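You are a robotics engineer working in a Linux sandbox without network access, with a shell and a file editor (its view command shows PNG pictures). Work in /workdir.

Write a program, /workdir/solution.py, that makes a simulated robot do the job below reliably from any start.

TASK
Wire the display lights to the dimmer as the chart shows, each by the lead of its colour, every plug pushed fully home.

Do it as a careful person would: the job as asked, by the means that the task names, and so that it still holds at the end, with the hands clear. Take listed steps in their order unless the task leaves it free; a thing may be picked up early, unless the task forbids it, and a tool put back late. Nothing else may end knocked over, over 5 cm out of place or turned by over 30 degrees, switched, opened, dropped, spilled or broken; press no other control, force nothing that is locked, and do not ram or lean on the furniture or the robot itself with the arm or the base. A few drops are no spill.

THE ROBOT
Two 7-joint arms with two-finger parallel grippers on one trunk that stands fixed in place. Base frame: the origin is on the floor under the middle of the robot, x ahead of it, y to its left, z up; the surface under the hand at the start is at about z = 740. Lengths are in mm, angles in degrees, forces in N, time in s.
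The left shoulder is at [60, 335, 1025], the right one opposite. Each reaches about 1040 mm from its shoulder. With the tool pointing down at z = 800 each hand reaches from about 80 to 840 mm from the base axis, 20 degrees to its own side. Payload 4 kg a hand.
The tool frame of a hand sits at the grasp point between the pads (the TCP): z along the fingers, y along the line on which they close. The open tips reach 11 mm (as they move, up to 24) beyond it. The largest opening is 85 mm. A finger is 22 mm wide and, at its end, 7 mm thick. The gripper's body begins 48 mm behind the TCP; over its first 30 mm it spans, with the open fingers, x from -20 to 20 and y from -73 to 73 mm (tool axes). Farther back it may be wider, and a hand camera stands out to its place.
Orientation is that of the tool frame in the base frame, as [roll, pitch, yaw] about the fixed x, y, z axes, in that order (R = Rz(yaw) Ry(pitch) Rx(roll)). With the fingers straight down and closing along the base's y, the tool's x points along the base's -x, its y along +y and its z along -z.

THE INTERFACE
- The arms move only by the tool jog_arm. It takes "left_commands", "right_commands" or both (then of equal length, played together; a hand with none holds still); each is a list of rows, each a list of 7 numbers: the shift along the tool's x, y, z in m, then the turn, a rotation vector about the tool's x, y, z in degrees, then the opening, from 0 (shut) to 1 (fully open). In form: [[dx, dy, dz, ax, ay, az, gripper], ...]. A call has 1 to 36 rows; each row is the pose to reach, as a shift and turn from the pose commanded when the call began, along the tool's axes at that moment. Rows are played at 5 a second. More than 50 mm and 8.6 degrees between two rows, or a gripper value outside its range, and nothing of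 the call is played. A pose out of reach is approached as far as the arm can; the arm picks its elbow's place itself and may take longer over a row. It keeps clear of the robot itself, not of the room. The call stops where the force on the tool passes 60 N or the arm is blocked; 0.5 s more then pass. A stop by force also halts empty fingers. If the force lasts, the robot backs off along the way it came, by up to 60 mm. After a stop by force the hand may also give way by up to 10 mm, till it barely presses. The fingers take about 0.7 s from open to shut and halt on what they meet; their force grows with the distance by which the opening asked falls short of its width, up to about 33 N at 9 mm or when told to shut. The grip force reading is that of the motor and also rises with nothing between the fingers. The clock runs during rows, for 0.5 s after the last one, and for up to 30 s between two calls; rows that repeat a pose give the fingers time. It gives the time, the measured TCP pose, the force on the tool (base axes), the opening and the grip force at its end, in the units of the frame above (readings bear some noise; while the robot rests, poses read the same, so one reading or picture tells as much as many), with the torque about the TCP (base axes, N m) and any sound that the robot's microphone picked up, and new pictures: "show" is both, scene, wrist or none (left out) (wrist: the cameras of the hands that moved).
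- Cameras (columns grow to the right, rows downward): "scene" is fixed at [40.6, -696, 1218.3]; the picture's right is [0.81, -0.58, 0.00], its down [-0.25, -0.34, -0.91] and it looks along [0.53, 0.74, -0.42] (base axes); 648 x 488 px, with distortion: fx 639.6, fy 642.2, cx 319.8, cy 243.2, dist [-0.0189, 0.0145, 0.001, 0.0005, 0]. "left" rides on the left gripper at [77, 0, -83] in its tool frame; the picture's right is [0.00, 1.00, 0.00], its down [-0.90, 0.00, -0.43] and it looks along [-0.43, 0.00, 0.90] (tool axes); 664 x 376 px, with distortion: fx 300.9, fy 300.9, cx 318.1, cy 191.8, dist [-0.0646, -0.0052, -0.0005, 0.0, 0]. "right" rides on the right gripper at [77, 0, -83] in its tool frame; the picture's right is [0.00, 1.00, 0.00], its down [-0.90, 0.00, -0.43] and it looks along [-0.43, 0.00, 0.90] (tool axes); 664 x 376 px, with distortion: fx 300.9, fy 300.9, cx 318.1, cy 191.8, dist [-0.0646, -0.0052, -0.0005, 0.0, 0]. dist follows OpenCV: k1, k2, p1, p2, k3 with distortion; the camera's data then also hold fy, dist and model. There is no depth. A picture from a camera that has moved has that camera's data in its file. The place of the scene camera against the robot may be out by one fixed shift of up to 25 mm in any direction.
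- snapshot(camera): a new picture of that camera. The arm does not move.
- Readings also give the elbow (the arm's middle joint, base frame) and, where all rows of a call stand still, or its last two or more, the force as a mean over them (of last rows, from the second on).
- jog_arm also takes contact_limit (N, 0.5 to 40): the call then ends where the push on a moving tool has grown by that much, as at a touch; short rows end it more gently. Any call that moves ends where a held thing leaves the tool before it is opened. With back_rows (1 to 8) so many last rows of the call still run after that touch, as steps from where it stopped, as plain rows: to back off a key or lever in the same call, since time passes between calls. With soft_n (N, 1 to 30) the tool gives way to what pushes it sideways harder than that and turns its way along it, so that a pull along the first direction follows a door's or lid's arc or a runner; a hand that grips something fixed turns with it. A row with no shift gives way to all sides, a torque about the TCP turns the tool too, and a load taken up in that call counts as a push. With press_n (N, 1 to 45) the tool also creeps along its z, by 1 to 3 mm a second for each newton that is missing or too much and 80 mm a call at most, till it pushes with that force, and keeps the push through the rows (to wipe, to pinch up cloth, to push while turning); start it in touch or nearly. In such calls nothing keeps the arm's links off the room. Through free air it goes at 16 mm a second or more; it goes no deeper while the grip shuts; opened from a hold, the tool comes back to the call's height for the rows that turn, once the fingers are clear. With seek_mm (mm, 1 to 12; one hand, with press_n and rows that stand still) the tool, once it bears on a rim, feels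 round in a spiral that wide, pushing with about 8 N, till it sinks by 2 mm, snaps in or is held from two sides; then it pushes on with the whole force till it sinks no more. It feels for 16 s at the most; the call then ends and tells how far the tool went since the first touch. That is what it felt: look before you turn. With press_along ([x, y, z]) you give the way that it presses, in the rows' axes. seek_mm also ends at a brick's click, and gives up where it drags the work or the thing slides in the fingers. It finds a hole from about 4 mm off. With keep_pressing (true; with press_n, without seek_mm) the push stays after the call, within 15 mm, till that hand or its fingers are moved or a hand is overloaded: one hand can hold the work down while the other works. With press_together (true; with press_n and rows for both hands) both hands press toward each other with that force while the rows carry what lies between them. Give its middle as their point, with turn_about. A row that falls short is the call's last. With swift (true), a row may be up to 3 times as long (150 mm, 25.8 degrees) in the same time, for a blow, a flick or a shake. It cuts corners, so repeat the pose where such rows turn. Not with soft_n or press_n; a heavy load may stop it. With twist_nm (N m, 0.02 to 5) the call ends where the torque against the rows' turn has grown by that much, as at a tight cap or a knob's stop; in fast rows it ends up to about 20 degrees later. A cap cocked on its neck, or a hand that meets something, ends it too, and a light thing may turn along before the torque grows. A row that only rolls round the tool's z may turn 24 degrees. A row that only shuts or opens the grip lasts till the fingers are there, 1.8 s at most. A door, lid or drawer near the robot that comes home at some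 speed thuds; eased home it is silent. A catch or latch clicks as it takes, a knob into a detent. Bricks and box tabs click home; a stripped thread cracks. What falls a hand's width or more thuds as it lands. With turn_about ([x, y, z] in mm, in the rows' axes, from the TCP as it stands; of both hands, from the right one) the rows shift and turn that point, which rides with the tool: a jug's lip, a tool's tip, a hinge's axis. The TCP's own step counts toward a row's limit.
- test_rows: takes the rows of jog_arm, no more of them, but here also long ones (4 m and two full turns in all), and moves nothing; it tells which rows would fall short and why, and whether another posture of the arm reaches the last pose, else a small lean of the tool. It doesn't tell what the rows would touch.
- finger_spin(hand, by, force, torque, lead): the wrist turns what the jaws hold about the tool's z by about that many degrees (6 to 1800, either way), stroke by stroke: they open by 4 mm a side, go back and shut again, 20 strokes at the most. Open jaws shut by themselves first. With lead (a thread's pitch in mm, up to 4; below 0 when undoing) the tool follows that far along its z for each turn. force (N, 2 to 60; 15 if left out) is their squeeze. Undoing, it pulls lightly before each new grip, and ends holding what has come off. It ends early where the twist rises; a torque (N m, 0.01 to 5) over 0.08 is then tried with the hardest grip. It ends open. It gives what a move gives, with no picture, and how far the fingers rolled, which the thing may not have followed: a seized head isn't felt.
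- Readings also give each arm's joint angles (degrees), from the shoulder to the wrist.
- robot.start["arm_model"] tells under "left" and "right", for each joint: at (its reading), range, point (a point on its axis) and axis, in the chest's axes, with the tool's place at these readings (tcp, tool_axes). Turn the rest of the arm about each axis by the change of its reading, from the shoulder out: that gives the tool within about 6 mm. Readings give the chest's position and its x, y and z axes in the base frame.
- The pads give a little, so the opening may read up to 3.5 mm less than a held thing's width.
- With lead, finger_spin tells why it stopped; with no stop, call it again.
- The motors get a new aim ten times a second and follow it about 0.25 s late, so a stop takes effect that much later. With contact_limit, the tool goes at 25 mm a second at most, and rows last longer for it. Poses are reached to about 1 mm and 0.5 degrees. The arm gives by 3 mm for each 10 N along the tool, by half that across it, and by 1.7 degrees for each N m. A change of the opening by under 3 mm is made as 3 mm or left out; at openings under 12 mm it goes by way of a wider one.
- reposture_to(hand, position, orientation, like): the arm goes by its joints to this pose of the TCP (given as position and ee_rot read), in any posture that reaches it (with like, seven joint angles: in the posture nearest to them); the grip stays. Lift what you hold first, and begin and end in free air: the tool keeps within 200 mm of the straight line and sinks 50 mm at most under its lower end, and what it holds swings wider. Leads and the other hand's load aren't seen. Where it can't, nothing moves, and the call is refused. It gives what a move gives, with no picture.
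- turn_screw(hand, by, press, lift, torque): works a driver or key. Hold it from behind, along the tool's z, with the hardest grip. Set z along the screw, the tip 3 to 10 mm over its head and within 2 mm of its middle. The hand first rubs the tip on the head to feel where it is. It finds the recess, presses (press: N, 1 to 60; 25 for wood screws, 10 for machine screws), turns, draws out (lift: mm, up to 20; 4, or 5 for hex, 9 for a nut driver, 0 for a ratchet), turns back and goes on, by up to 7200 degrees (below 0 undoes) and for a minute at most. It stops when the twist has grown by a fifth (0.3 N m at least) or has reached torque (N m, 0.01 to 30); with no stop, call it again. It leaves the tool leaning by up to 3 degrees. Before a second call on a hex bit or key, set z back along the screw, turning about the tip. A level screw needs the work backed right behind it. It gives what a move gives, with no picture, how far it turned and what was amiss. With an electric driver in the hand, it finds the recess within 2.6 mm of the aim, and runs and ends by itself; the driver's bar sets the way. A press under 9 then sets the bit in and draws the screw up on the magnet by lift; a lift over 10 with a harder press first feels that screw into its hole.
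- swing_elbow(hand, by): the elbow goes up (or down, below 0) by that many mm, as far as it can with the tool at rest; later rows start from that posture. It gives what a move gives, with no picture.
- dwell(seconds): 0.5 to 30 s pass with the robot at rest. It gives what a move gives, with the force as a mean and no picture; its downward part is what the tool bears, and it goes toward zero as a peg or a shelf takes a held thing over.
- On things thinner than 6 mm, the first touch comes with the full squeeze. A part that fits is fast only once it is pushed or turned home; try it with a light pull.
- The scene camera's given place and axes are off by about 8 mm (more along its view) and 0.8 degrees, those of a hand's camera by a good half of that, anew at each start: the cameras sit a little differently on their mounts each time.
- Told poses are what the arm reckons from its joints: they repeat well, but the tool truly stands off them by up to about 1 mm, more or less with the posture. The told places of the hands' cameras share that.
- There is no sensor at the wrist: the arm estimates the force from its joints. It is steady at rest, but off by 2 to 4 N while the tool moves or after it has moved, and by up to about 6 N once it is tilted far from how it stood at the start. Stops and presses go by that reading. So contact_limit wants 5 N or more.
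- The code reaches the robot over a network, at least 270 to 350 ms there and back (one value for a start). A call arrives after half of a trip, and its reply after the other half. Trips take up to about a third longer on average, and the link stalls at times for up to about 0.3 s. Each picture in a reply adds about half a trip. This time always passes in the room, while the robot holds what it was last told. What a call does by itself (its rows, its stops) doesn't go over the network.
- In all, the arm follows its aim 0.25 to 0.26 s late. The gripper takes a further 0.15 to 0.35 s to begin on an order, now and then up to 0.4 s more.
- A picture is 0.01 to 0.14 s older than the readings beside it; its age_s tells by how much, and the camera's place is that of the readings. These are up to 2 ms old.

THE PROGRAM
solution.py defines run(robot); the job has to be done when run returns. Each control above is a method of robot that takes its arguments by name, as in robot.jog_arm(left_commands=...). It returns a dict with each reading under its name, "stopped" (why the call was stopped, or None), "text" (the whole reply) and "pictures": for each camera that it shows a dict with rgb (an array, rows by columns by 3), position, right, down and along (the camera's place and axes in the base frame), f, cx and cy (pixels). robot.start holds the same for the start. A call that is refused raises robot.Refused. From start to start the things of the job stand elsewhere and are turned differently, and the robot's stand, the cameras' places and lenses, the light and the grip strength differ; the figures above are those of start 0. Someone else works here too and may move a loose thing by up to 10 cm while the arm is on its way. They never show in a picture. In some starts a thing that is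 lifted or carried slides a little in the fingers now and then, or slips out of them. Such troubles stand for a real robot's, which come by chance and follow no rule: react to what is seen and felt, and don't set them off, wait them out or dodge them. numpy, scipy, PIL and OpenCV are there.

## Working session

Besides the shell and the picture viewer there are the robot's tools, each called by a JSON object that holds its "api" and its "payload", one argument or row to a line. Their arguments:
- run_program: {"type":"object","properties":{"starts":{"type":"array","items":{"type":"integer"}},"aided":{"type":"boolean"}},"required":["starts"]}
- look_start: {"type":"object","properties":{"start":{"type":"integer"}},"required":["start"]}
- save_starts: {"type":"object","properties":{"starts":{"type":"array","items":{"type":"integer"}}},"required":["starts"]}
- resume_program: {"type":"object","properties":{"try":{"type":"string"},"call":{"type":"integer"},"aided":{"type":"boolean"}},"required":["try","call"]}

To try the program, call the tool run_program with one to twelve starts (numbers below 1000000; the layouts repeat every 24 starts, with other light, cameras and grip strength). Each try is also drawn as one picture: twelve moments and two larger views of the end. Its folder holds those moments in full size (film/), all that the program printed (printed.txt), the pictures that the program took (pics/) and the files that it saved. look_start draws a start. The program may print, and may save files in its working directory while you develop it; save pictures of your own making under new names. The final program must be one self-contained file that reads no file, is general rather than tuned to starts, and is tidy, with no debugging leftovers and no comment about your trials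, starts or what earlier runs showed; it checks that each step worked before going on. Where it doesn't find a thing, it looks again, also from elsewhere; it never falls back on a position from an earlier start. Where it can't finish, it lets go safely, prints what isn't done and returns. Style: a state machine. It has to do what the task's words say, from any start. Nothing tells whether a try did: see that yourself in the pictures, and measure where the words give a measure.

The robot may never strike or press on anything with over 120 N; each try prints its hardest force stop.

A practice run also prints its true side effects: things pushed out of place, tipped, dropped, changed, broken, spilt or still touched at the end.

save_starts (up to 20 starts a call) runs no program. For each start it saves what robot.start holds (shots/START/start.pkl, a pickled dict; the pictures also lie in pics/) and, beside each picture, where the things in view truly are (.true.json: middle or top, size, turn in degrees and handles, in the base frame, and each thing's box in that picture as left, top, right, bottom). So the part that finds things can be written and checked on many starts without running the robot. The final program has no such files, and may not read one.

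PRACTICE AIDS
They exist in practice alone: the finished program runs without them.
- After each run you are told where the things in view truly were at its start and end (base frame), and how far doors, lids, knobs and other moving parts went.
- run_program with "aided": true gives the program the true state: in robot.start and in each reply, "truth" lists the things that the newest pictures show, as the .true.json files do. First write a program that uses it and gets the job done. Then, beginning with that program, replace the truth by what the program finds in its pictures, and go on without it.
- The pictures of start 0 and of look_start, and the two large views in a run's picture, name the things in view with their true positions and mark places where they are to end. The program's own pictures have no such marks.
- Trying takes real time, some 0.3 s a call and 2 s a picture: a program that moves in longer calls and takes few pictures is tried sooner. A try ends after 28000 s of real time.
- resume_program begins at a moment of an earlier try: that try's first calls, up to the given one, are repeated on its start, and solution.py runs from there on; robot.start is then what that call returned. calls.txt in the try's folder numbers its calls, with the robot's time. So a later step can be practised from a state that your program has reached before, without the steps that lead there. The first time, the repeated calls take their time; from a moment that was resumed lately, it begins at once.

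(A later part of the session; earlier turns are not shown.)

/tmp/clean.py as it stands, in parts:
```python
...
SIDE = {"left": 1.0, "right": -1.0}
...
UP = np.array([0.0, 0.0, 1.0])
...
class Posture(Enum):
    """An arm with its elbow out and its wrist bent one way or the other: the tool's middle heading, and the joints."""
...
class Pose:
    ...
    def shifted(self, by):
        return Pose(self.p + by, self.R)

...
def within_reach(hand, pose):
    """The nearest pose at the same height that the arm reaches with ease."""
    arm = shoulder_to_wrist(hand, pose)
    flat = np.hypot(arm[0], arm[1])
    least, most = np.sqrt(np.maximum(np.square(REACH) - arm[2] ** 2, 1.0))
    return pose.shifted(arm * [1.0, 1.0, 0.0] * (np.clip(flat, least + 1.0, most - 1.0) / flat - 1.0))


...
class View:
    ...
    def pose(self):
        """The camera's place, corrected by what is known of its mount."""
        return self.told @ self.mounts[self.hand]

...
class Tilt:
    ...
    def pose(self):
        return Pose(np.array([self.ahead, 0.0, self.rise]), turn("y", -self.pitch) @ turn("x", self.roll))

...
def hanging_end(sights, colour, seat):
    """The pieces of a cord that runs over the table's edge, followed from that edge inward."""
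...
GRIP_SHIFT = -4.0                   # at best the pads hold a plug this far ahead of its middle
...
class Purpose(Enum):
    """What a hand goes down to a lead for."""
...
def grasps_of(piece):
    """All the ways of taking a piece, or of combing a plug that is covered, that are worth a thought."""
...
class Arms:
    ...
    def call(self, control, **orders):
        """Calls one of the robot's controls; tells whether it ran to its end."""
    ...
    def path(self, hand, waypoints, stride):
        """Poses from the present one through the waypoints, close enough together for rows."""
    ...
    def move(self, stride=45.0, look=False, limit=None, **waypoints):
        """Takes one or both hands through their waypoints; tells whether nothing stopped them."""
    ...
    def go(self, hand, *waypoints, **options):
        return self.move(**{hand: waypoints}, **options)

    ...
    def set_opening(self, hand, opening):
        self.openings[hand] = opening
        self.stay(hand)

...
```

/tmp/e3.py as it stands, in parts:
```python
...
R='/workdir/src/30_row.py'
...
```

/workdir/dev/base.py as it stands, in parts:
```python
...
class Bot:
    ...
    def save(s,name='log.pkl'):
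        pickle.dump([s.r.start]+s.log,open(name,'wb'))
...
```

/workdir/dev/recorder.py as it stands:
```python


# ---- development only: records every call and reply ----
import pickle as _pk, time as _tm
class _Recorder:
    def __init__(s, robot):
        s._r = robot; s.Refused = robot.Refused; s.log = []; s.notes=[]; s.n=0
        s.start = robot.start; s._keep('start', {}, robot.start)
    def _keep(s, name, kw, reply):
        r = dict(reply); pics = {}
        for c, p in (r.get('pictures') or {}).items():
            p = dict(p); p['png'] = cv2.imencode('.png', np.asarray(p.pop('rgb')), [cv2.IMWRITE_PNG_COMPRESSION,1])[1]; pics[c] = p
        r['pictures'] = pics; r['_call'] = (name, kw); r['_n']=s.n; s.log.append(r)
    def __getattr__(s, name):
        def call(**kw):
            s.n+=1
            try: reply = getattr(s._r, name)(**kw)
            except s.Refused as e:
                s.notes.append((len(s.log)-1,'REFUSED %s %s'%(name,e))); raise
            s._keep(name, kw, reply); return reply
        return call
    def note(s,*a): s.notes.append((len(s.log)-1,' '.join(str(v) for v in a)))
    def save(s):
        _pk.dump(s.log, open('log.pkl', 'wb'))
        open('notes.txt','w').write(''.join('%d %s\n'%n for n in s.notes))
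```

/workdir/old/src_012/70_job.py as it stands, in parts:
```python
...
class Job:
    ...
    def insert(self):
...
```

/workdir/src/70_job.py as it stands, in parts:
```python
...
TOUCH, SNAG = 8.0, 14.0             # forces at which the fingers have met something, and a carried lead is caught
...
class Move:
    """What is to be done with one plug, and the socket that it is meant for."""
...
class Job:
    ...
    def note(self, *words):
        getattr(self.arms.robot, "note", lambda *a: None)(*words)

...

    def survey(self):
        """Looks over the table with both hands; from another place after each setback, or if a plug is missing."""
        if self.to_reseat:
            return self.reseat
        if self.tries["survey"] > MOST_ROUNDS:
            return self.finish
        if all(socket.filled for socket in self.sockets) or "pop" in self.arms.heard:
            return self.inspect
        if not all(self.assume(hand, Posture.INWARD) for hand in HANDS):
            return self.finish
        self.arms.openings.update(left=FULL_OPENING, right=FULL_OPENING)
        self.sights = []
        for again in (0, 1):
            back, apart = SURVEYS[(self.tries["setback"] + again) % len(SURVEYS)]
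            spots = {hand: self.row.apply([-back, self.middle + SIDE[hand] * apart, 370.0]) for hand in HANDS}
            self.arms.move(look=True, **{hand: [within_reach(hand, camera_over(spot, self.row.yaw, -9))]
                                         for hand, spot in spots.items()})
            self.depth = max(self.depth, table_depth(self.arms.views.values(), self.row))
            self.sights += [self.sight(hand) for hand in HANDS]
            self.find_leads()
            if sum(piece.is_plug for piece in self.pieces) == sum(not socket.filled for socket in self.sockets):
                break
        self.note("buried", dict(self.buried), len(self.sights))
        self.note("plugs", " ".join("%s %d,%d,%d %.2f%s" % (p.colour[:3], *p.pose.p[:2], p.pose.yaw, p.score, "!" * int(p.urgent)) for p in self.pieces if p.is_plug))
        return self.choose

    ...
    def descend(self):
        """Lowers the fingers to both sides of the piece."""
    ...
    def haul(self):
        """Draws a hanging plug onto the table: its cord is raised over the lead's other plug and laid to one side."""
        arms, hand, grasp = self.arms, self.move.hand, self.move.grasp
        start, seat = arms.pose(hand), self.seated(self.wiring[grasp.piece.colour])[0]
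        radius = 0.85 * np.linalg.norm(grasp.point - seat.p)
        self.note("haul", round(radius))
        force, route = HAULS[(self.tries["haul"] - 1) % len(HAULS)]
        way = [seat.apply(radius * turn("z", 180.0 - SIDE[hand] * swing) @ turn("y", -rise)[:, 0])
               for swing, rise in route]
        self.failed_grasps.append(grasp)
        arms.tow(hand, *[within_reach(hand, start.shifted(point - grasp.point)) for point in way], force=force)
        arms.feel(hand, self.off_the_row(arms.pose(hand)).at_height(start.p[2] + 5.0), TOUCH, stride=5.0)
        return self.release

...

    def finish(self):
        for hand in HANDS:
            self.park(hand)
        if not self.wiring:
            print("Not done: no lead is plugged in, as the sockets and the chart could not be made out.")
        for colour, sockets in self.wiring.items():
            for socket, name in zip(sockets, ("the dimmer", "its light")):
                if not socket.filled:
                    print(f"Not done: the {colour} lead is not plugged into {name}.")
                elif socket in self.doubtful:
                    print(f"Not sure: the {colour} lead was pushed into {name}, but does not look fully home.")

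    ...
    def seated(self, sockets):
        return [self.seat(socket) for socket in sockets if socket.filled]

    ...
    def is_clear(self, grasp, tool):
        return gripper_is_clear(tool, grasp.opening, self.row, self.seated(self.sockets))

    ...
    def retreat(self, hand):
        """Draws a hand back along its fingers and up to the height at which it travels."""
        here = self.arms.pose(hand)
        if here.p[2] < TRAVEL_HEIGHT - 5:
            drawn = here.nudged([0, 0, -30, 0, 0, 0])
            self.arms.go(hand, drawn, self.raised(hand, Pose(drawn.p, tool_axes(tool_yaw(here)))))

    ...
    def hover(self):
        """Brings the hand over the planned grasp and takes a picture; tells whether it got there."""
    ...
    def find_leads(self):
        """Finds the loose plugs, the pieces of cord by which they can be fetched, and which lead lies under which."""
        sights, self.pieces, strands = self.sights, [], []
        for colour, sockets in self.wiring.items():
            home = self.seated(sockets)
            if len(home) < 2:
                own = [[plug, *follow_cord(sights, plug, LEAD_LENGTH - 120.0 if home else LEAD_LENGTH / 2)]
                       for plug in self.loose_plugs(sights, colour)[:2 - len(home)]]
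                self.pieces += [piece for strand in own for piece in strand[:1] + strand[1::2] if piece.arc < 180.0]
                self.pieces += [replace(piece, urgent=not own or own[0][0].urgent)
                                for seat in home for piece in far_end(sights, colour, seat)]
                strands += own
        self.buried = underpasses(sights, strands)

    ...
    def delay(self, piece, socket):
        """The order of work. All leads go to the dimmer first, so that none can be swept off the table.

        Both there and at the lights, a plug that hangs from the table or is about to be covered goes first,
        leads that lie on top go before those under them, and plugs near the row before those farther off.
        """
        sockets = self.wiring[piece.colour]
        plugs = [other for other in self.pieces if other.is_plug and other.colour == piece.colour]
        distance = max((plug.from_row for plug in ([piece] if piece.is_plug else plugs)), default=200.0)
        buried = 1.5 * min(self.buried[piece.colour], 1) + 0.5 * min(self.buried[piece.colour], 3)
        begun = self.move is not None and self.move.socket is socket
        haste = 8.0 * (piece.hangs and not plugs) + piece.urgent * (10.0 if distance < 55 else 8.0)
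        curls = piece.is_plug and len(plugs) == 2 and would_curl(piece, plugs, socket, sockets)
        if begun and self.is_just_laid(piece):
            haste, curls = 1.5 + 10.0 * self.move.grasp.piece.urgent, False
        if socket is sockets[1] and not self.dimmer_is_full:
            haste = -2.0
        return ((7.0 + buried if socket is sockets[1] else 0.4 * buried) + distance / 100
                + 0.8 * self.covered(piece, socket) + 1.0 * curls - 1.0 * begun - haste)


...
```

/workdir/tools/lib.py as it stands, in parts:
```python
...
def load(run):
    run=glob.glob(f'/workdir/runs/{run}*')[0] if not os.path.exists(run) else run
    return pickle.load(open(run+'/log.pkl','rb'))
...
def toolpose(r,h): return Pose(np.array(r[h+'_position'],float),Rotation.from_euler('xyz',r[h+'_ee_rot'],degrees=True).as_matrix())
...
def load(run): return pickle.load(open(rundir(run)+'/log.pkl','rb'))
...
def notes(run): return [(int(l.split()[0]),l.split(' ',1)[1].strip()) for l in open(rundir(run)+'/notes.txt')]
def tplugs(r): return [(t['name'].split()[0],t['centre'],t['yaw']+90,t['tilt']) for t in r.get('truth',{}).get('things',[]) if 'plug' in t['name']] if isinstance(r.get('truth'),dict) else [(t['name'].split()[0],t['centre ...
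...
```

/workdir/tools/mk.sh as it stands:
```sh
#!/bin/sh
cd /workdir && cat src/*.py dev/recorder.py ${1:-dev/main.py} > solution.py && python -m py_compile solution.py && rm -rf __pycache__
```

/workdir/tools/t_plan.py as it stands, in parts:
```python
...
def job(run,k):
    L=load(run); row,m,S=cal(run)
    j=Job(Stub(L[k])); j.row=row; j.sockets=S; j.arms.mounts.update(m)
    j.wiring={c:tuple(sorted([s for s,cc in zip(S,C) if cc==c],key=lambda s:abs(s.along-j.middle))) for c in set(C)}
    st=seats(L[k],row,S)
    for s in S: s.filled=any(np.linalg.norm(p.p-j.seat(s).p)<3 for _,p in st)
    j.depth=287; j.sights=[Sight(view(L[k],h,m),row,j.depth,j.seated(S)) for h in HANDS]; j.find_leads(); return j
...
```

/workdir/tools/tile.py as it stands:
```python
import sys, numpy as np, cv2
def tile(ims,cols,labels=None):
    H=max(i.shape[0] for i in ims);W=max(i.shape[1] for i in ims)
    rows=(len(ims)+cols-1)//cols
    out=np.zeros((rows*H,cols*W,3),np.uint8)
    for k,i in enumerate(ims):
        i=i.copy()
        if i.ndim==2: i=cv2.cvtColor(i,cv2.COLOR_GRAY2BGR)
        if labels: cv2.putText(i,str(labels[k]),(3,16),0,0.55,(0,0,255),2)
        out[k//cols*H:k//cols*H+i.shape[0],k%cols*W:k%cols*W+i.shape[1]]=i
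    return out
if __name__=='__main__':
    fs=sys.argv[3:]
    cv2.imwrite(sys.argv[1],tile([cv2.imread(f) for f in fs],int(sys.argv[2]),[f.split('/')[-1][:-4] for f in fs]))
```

```bash
cd /workdir; python - <<'E'
p='src/70_job.py'; s=open(p).read()
def rep(a,b):
    global s
    assert s.count(a)==1,a
    s=s.replace(a,b)
rep('''        """Draws a hanging plug onto the table: its cord is raised over the lead's other plug and laid to one side."""
        arms, hand, grasp = self.arms, self.move.hand, self.move.grasp
        start, seat = arms.pose(hand), self.seated(self.wiring[grasp.piece.colour])[0]
''','''        """Draws a hanging plug onto the table: its cord is raised toward the lead's socket and laid to one side."""
        arms, hand, grasp = self.arms, self.move.hand, self.move.grasp
        start, seat = arms.pose(hand), self.seat(max(self.wiring[grasp.piece.colour], key=lambda each: each.filled))
''')
rep('''                strands += own
''','''                if not home and len(own) < 2:
                    hanging = hanging_end(sights, colour, self.seat(sockets[0]))
                    self.pieces += [replace(piece, urgent=True) for piece in hanging]
                strands += own
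''')
rep('''        haste = 8.0 * (piece.hangs and not plugs) + piece.urgent * (10.0 if distance < 55 else 8.0)
''','''        hangs = piece.hangs and len(plugs) + len(self.seated(sockets)) < 2
        haste = 8.0 * hangs + piece.urgent * (10.0 if distance < 55 else 8.0)
''')
open(p,'w').write(s)
E
cat > dev/t_hang.py <<'E'

class DevJob(Job):
    hung=False
    def choose(self):
        if self.hung: return super().choose()
        self.hung=True; arms=self.arms
        plugs=[p for p in self.pieces if p.is_plug]
        def fitness(c):
            own=[p for p in plugs if p.colour==c]
            return abs(min(p.from_row for p in own)-95)+200*self.buried[c]+500*(len(own)<2)
        colour=min(self.wiring,key=fitness); near,far=sorted([p for p in plugs if p.colour==colour],key=lambda p:p.from_row)
        gs=[g for g in grasps_of(far) if g.is_in_reach and g.posture is Posture.INWARD and not(g.stroke or g.about or g.lean or g.roll) and g.shift==GRIP_SHIFT and self.is_clear(g,g.tool)]
        g=max(gs,key=lambda g:-SIDE[g.hand]*far.pose.R[1,0])
        self.move=Move(g,self.wiring[colour][0],Purpose.LAY); h=g.hand
        self.hover(); self.descend(); arms.set_opening(h,0.0)
        up=arms.pose(h).shifted(UP*25); x=max(near.pose.p[0]-400,235); dy=np.sqrt(max(450**2-(near.pose.p[0]-x)**2,0))
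        out=Pose(np.array([x,near.pose.p[1]+SIDE[h]*min(dy,220),up.p[2]]),up.R)
        arms.go(h,up,within_reach(h,out),limit=SNAG); self.note('HUNG',colour,arms.pose(h).p.round(),near.pose.p.round())
        arms.set_opening(h,60.0); arms.go(h,within_reach(h,arms.pose(h).shifted(UP*150))); self.retreat(h); arms.call('dwell',seconds=6)
        self.colour=colour; self.move=None
        return self.survey
    def survey(self):
        if self.arms.reply['time']>900 or self.hung and all(s.filled for s in self.wiring[self.colour]): return self.finish
        if self.hung and self.wiring[self.colour][0].filled: return self.finish
        return super().survey()
def run(robot):
    robot=_Recorder(robot); job=DevJob(robot)
    try: job.run()
    finally:
        print({k:v for k,v in job.tries.items() if k in ('survey','haul','comb','hand_over','lay_down','give_up_grasp','withdraw','inspect','reseat')})
        robot.save(); _pk.dump(((job.row.p,job.row.R) if job.row else None,{h:(m.p,m.R) for h,m in job.arms.mounts.items()},[(s.kind,s.along) for s in job.sockets]),open('cal2.pkl','wb'))
E
sed -i 's/^        for colour, sockets in self.wiring.items():\n            for socket, name/XX/' src/70_job.py; python - <<'E'
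s=open('/workdir/dev/t_hang.py').read()
s=s.replace("    def survey(self):","    def finish(self):\n        return None\n    def survey(self):")
open('/workdir/dev/t_hang.py','w').write(s)
E
tools/mk.sh dev/t_hang.py; python tools/t_plan.py 033_start189:5,6,7 2>&1 | cut -c1-200
```

```text
033_start189 111 1.1 0.5 {} left blue [ 450. -164.] -164 arc 136.0 sh 0.0 0.0 lean 0.0 0.0 0.0 I ! pin 0 0 LAY 20 cost 7.94 ['grip', 'haul', 'release']
033_start189 129 1.1 0.4 {} left blue [ 450. -165.] -164 arc 136.0 sh 0.0 0.0 lean 0.0 0.0 0.0 I ! pin 0 0 LAY 20 cost 7.94 ['grip', 'haul', 'release']
033_start189 146 1.1 0.5 {} left blue [ 450. -164.] -164 arc 136.0 sh 0.0 0.0 lean 0.0 0.0 0.0 I ! pin 0 0 LAY 20 cost 7.94 ['grip', 'haul', 'release']
```

{"api": "run_program", "payload": {
  "starts": [201,213,219,222,223,217],
  "aided": true
}}

```text
start 201: the program ran to its end; ended at 721 s after 226 calls; force stops 0; side effects: dl yellow lead a on the floor; dl yellow lead b on the floor; picture: runs/034_start201/film.png
truly, at the start (base frame, mm): red lead middle [440.0, 154.0, 742.0]; red plug middle [479.0, 15.0, 746.0], turned -154.0 degrees; red plug middle [526.0, 38.0, 746.0], turned -154.0 degrees; blue lead middle [649.0, -160.0, 743.0]; blue plug middle [573.0, -43.0, 746.0], turned 32.0 degrees; blue plug middle [617.0, -16.0, 746.0], turned 32.0 degrees; yellow lead middle [606.0, 245.0, 743.0]; yellow plug middle [565.0, 106.0, 746.0], turned 174.0 degrees; yellow plug middle [616.0, 100.0, 746.0], turned 174.0 degrees; black lead middle [519.0, -211.0, 743.0]; black plug middle [458.0, -80.0, 746.0], turned 15.0 degrees; black plug middle [508.0, -66.0, 746.0], turned 15.0 degrees
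truly, at the end (base frame, mm): red lead middle [578.0, -74.0, 750.0]; red plug middle [696.0, -230.0, 770.0], turned -90.0 degrees; red plug middle [696.0, 10.0, 770.0], turned -90.0 degrees; blue lead middle [579.0, 119.0, 750.0]; blue plug middle [696.0, 269.0, 770.0], turned -89.0 degrees; blue plug middle [696.0, -30.0, 770.0], turned -91.0 degrees; yellow lead middle [232.0, 156.0, 33.0]; yellow plug middle [378.0, 156.0, 6.0], turned -68.0 degrees; yellow plug middle [347.0, 229.0, 6.0], turned -87.0 degrees; black lead middle [571.0, -8.0, 752.0]; black plug middle [696.0, 130.0, 770.0], turned -90.0 degrees; black plug middle [696.0, -110.0, 770.0], turned -90.0 degrees
{'survey': 14, 'comb': 1, 'give_up_grasp': 1, 'inspect': 5}

start 213: the program ran to its end; ended at 945 s after 273 calls; force stops 0; side effects: dl blue lead a on the floor; dl blue lead b on the floor; picture: runs/034_start213/film.png
truly, at the start (base frame, mm): red lead middle [563.0, 134.0, 743.0]; red plug middle [465.0, 28.0, 746.0], turned 148.0 degrees; red plug middle [509.0, 0.0, 746.0], turned 148.0 degrees; blue lead middle [579.0, -211.0, 743.0]; blue plug middle [564.0, -64.0, 746.0], turned -17.0 degrees; blue plug middle [613.0, -79.0, 746.0], turned -17.0 degrees; yellow lead middle [723.0, 96.0, 779.0]; yellow plug middle [632.0, 13.0, 746.0], turned 147.0 degrees; yellow plug middle [676.0, -15.0, 746.0], turned 147.0 degrees; black lead middle [433.0, -372.0, 740.0]; black plug middle [499.0, -243.0, 746.0], turned -37.0 degrees; black plug middle [540.0, -274.0, 746.0], turned -37.0 degrees
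truly, at the end (base frame, mm): red lead middle [568.0, -150.0, 750.0]; red plug middle [696.0, -280.0, 770.0], turned -90.0 degrees; red plug middle [696.0, -40.0, 770.0], turned -90.0 degrees; yellow lead middle [626.0, -248.0, 762.0]; yellow plug middle [696.0, -420.0, 769.0], turned -90.0 degrees; yellow plug middle [696.0, -120.0, 770.0], turned -90.0 degrees; black lead middle [579.0, -78.0, 753.0]; black plug middle [696.0, 79.0, 770.0], turned -89.0 degrees; black plug middle [696.0, -160.0, 770.0], turned -90.0 degrees; wiring chart middle [936.0, -177.0, 873.0], turned -85.0 degrees
{'survey': 14, 'give_up_grasp': 2, 'lay_down': 4, 'comb': 2, 'hand_over': 2}

start 219: the program ran to its end; ended at 768 s after 244 calls; force stops 0; side effects: dl blue lead a on the floor; dl blue lead b on the floor; picture: runs/034_start219/film.png
truly, at the start (base frame, mm): red lead middle [608.0, 409.0, 743.0]; red plug middle [552.0, 275.0, 746.0], turned 167.0 degrees; red plug middle [603.0, 264.0, 746.0], turned 167.0 degrees; blue lead middle [641.0, -24.0, 743.0]; blue plug middle [560.0, 89.0, 746.0], turned 34.0 degrees; blue plug middle [603.0, 119.0, 746.0], turned 34.0 degrees; yellow lead middle [663.0, 322.0, 743.0]; yellow plug middle [614.0, 187.0, 746.0], turned 169.0 degrees; yellow plug middle [665.0, 177.0, 746.0], turned 169.0 degrees; black lead middle [423.0, -77.0, 738.0]; black plug middle [490.0, 51.0, 746.0], turned -38.0 degrees; black plug middle [531.0, 19.0, 746.0], turned -38.0 degrees
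truly, at the end (base frame, mm): red lead middle [589.0, 38.0, 757.0]; red plug middle [696.0, 159.0, 770.0], turned -89.0 degrees; red plug middle [696.0, -80.0, 770.0], turned -90.0 degrees; yellow lead middle [579.0, -56.0, 751.0]; yellow plug middle [696.0, -220.0, 770.0], turned -91.0 degrees; yellow plug middle [696.0, 79.0, 770.0], turned -90.0 degrees; black lead middle [572.0, 137.0, 753.0]; black plug middle [696.0, 280.0, 770.0], turned -90.0 degrees; black plug middle [696.0, 40.0, 770.0], turned -155.0 degrees; wiring chart middle [999.0, 76.0, 873.0], turned -91.0 degrees
{'survey': 15, 'lay_down': 2, 'comb': 1, 'inspect': 5}

start 222: the program ran to its end; ended at 434 s after 126 calls; force stops 0; side effects: none; picture: runs/034_start222/film.png
truly, at the start (base frame, mm): red lead middle [601.0, 351.0, 743.0]; red plug middle [604.0, 206.0, 746.0], turned -168.0 degrees; red plug middle [655.0, 217.0, 746.0], turned -168.0 degrees; blue lead middle [659.0, -235.0, 743.0]; blue plug middle [595.0, -110.0, 746.0], turned 20.0 degrees; blue plug middle [643.0, -88.0, 746.0], turned 15.0 degrees; yellow lead middle [661.0, 235.0, 743.0]; yellow plug middle [614.0, 103.0, 746.0], turned 166.0 degrees; yellow plug middle [664.0, 90.0, 746.0], turned 166.0 degrees; black lead middle [590.0, -274.0, 743.0]; black plug middle [497.0, -163.0, 746.0], turned 31.0 degrees; black plug middle [543.0, -138.0, 746.0], turned 29.0 degrees
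truly, at the end (base frame, mm): red lead middle [553.0, 199.0, 749.0]; red plug middle [613.0, 163.0, 746.0], turned -91.0 degrees; red plug middle [696.0, 110.0, 770.0], turned -90.0 degrees; blue lead middle [548.0, 185.0, 753.0]; blue plug middle [696.0, 70.0, 770.0], turned 90.0 degrees; blue plug middle [638.0, 278.0, 748.0], turned 53.0 degrees; yellow lead middle [575.0, 134.0, 751.0]; yellow plug middle [605.0, 36.0, 746.0], turned -145.0 degrees; yellow plug middle [696.0, 30.0, 770.0], turned -91.0 degrees; black lead middle [588.0, -275.0, 743.0]; black plug middle [497.0, -163.0, 746.0], turned 31.0 degrees; black plug middle [542.0, -138.0, 746.0], turned 28.0 degrees; wiring chart middle [930.0, 109.0, 873.0], turned -92.0 degrees
{'survey': 8, 'lay_down': 2, 'haul': 1}

start 223: the program ran to its end; ended at 537 s after 135 calls; force stops 0; side effects: none; picture: runs/034_start223/film.png
truly, at the start (base frame, mm): red lead middle [434.0, 156.0, 740.0]; red plug middle [497.0, 25.0, 746.0], turned -144.0 degrees; red plug middle [539.0, 56.0, 746.0], turned -144.0 degrees; blue lead middle [554.0, -249.0, 743.0]; blue plug middle [598.0, -112.0, 746.0], turned -28.0 degrees; blue plug middle [644.0, -136.0, 746.0], turned -28.0 degrees; yellow lead middle [628.0, 265.0, 743.0]; yellow plug middle [598.0, 124.0, 746.0], turned 178.0 degrees; yellow plug middle [649.0, 122.0, 746.0], turned 178.0 degrees; black lead middle [629.0, -171.0, 744.0]; black plug middle [570.0, -43.0, 746.0], turned 15.0 degrees; black plug middle [620.0, -29.0, 746.0], turned 15.0 degrees
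truly, at the end (base frame, mm): red lead middle [434.0, 156.0, 740.0]; red plug middle [497.0, 25.0, 746.0], turned -144.0 degrees; red plug middle [539.0, 56.0, 746.0], turned -144.0 degrees; blue lead middle [521.0, -241.0, 743.0]; blue plug middle [514.0, -95.0, 746.0], turned -2.0 degrees; blue plug middle [532.0, -105.0, 746.0], turned 8.0 degrees; yellow lead middle [597.0, 227.0, 743.0]; yellow plug middle [550.0, 98.0, 746.0], turned 167.0 degrees; yellow plug middle [564.0, 84.0, 746.0], turned 165.0 degrees; black lead middle [577.0, -171.0, 752.0]; black plug middle [592.0, -77.0, 746.0], turned -42.0 degrees; black plug middle [696.0, -60.0, 770.0], turned -90.0 degrees; wiring chart middle [963.0, 22.0, 873.0], turned -86.0 degrees
{'survey': 8, 'haul': 5}

start 217: the program ran to its end; ended at 311 s after 80 calls; force stops 0; side effects: none; picture: runs/034_start217/film.png
truly, at the start (base frame, mm): red lead middle [438.0, 207.0, 743.0]; red plug middle [456.0, 63.0, 746.0], turned -163.0 degrees; red plug middle [506.0, 79.0, 746.0], turned -163.0 degrees; blue lead middle [546.0, -288.0, 743.0]; blue plug middle [549.0, -142.0, 746.0], turned -14.0 degrees; blue plug middle [599.0, -155.0, 746.0], turned -14.0 degrees; yellow lead middle [528.0, 190.0, 743.0]; yellow plug middle [572.0, 52.0, 746.0], turned -152.0 degrees; yellow plug middle [618.0, 76.0, 746.0], turned -152.0 degrees; black lead middle [458.0, -371.0, 743.0]; black plug middle [455.0, -224.0, 746.0], turned -8.0 degrees; black plug middle [504.0, -237.0, 746.0], turned -17.0 degrees
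truly, at the end (base frame, mm): red lead middle [436.0, 206.0, 743.0]; red plug middle [456.0, 63.0, 746.0], turned -163.0 degrees; red plug middle [505.0, 78.0, 746.0], turned -155.0 degrees; blue lead middle [537.0, -93.0, 752.0]; blue plug middle [527.0, -33.0, 746.0], turned -124.0 degrees; blue plug middle [646.0, 20.0, 770.0], turned 90.0 degrees; yellow lead middle [494.0, 46.0, 761.0]; yellow plug middle [597.0, 52.0, 748.0], turned 71.0 degrees; yellow plug middle [646.0, -20.0, 770.0], turned -90.0 degrees; black lead middle [476.0, -332.0, 743.0]; black plug middle [455.0, -222.0, 746.0], turned -18.0 degrees; black plug middle [499.0, -166.0, 746.0], turned -1.0 degrees; wiring chart middle [882.0, 67.0, 873.0], turned -93.0 degrees
{'survey': 5, 'haul': 1}
```

```bash
cd /workdir; python - <<'E'
import sys; sys.path.insert(0,'/workdir/tools')
from lib import *
for d in sorted(glob.glob('/workdir/runs/034*')):
    run=os.path.basename(d); L=load(run); N=notes(run)
    k0,t=[(k,t) for k,t in N if t.startswith('HUNG')][0]; c=t.split()[1]; print(run,t)
    last=None
    for k,t in N:
        if k>k0 and t.startswith(('plugs','haul')) or k>k0 and t.startswith('move') and c in t:
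            s=str([np.round(p[1]).astype(int).tolist() for p in tplugs(L[k]) if p[0]==c])
            if t.startswith('plugs') and s==last: continue
            last=s; print('  ',k,t[:48] if not t.startswith('plugs') else 'survey',s)
E
```

```text
034_start201 HUNG yellow [321. 311. 792.] [618. 100. 746.]
   35 survey [[378, 156, 7], [347, 229, 6]]
   51 survey [[377, 156, 6], [347, 229, 6]]
   68 survey [[378, 156, 6], [347, 229, 6]]
034_start213 HUNG blue [ 317. -286.  790.] [615. -82. 746.]
   35 survey [[515, -120, 6], [368, -112, 6]]
034_start217 HUNG blue [ 315. -393.  790.] [ 600. -155.  746.]
   35 survey [[362, -311, 443], [566, -223, 748]]
   51 survey [[366, -316, 443], [566, -223, 748]]
   51 move right blue [ 399. -304.] -156 arc 136.0 shi [[366, -316, 443], [566, -223, 748]]
   56 haul 362 [[366, -316, 443], [566, -223, 748]]
   66 survey [[491, -123, 746], [581, -152, 746]]
   66 move right blue [ 583. -152.] 60 arc 0.0 shift - [[491, -123, 746], [581, -152, 746]]
034_start219 HUNG blue [ 235. -102.  790.] [604. 117. 746.]
   35 survey [[550, -4, 6], [488, 94, 6]]
034_start222 HUNG blue [ 316. -280.  791.] [645. -88. 746.]
   35 survey [[417, -237, 427], [597, -132, 748]]
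   50 survey [[411, -223, 426], [597, -132, 749]]
   66 move left blue [ 451. -205.] -156 arc 136.0 shif [[411, -223, 426], [597, -132, 749]]
   72 haul 329 [[411, -223, 426], [597, -132, 749]]
   81 survey [[531, 106, 746], [633, 318, 750]]
   96 survey [[535, 99, 746], [638, 277, 748]]
   96 move left blue [539. 100.] -55 arc 0.0 shift -4. [[535, 99, 746], [638, 277, 748]]
   98 move left blue [535. 100.] -57 arc 0.0 shift 44. [[535, 99, 746], [638, 277, 748]]
   111 survey [[511, 69, 746], [638, 277, 748]]
   111 move left blue [513.  69.] -57 arc 0.0 shift -4. [[511, 69, 746], [638, 277, 748]]
034_start223 HUNG black [ 294. -221.  791.] [622. -29. 746.]
   36 survey [[415, -163, 411], [594, -84, 747]]
   36 move right black [ 451. -159.] -180 arc 136.0 sh [[415, -163, 411], [594, -84, 747]]
   39 move left black [ 431. -151.] -152 arc 116.0 shi [[415, -163, 411], [594, -84, 747]]
   47 haul 238 [[413, -161, 410], [594, -84, 747]]
   57 survey [[420, 102, 499], [672, 47, 748]]
   57 move left black [449. 141.] -146 arc 136.0 shift [[420, 102, 499], [672, 47, 748]]
   63 haul 260 [[420, 101, 499], [672, 47, 748]]
   73 survey [[412, 106, 514], [682, 42, 747]]
   73 move left black [522. 138.] -176 arc 208.0 shift [[412, 106, 514], [682, 42, 747]]
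   79 haul 233 [[413, 107, 514], [681, 43, 747]]
   89 survey [[411, 108, 515], [644, -7, 749]]
   89 move left black [535. 125.] 176 arc 220.0 shift  [[411, 108, 515], [644, -7, 749]]
   95 haul 213 [[411, 106, 515], [643, -6, 748]]
   105 survey [[411, 100, 518], [651, -18, 748]]
   105 move right black [463. 114.] -172 arc 148.0 shif [[411, 100, 518], [651, -18, 748]]
   111 haul 251 [[411, 97, 518], [651, -17, 748]]
   121 survey [[592, -78, 746], [651, -135, 747]]
   121 move right black [ 652. -135.] 118 arc 0.0 shift [[592, -78, 746], [651, -135, 747]]
```

```bash
cd /workdir; python - <<'E'
import sys; sys.path.insert(0,'/workdir/tools')
from lib import *
run='034_start223'; L=load(run); N=notes(run)
for k0 in (47,63,79,111):
    h=[t for k,t in N if t.startswith('move') and k<k0][-1].split()[1]
    for k in range(k0,k0+6):
        r=L[k]; print(k,h,toolpose(r,h).p.round(),r[h+'_gripper_width'],(r.get('stopped') or '')[:20],len(r['_call'][1].get(h+'_commands',[])),[np.round(p[1]).astype(int).tolist() for p in tplugs(r) if p[0]=='black'])
    print()
E
```

```text
47 left [ 433. -152.  766.] 2.9  4 [[413, -161, 410], [594, -84, 747]]
48 left [584. 147. 834.] 2.9  18 [[402, 29, 599], [662, 94, 761]]
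49 left [585. 148. 772.] 2.9  14 [[399, 38, 587], [693, 30, 751]]
50 left [585. 147. 770.] 70.7  4 [[421, 109, 501], [674, 46, 747]]
51 left [585. 149. 798.] 70.7  2 [[420, 102, 499], [672, 47, 748]]
52 left [585. 149. 843.] 70.7  3 [[420, 102, 499], [672, 47, 748]]

63 left [451. 122. 765.] 2.1  4 [[420, 101, 499], [672, 47, 748]]
64 left [575. 166. 838.] 2.1  13 [[395, 110, 650], [697, 71, 748]]
65 left [575. 167. 770.] 2.1  15 [[390, 106, 631], [699, 39, 747]]
66 left [575. 167. 770.] 69.9  4 [[402, 102, 549], [691, 32, 747]]
67 left [575. 166. 794.] 69.9  2 [[411, 106, 514], [682, 42, 747]]
68 left [575. 167. 840.] 69.9  3 [[412, 106, 514], [682, 42, 747]]

79 left [512. 142. 766.] 2.3  4 [[413, 107, 514], [681, 43, 747]]
80 left [587. 144. 835.] 2.3  19 [[400, 52, 630], [651, 68, 759]]
81 left [588. 144. 770.] 2.3  14 [[397, 62, 609], [660, 73, 760]]
82 left [588. 144. 770.] 70.5  4 [[410, 109, 515], [644, -7, 749]]
83 left [587. 144. 795.] 70.5  2 [[411, 108, 515], [644, -7, 749]]
84 left [588. 143. 840.] 70.5  3 [[411, 108, 515], [644, -7, 749]]

111 right [462. 120. 765.] 2.1  4 [[411, 97, 518], [651, -17, 748]]
112 right [ 578. -279.  837.] 2.1  20 [[579, -98, 746], [651, -165, 748]]
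113 right [ 578. -279.  770.] 2.1  15 [[592, -80, 746], [646, -145, 746]]
114 right [ 578. -279.  771.] 69.9  4 [[592, -78, 746], [651, -135, 747]]
115 right [ 578. -279.  795.] 69.9  2 [[592, -78, 746], [651, -135, 747]]
116 right [ 578. -279.  840.] 69.9  3 [[592, -78, 746], [651, -135, 747]]
```

```bash
cd /workdir && ls && wc -l src/*.py && cat tools/mk.sh && cat tools/final.py && cat dev/main.py
```

```text
dev
old
pics
runs
shots
solution.py
src
start0
tools
view
   162 src/10_geometry.py
   114 src/20_pictures.py
   177 src/30_row.py
    76 src/35_chart.py
   343 src/40_plugs.py
   237 src/50_planning.py
   115 src/60_arms.py
   700 src/70_job.py
  1924 total
#!/bin/sh
cd /workdir && cat src/*.py dev/recorder.py ${1:-dev/main.py} > solution.py && python -m py_compile solution.py && rm -rf __pycache__
# builds the clean solution.py (no notes)
import glob,re,py_compile,sys
s=''.join(open(f).read() for f in sorted(glob.glob('/workdir/src/*.py')))
s=re.sub(r'    def note\(self, \*words\):\n.*\n\n','',s)
s=re.sub(r'(?m)^ *self\.note\(.*\n','',s)
s=s.rstrip('\n')+'\n'
out=sys.argv[1] if len(sys.argv)>1 else '/workdir/solution.py'
open(out,'w').write(s); compile(s,out,'exec')
assert 'note' not in s
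print(len(s.split('\n')),'lines')

class DevJob(Job):
    def survey(self):
        if self.arms.reply['time']>2400 and not all(s.filled for s in self.sockets): return self.finish
        return super().survey()
def run(robot):
    robot=_Recorder(robot); job=DevJob(robot)
    try: job.run()
    finally:
        print({k:v for k,v in job.tries.items() if k in ('survey','haul','comb','hand_over','lay_down','give_up_grasp','withdraw','inspect','reseat')})
        robot.save(); _pk.dump(((job.row.p,job.row.R) if job.row else None,{h:(m.p,m.R) for h,m in job.arms.mounts.items()},[(s.kind,s.along) for s in job.sockets]),open('cal2.pkl','wb'))
```

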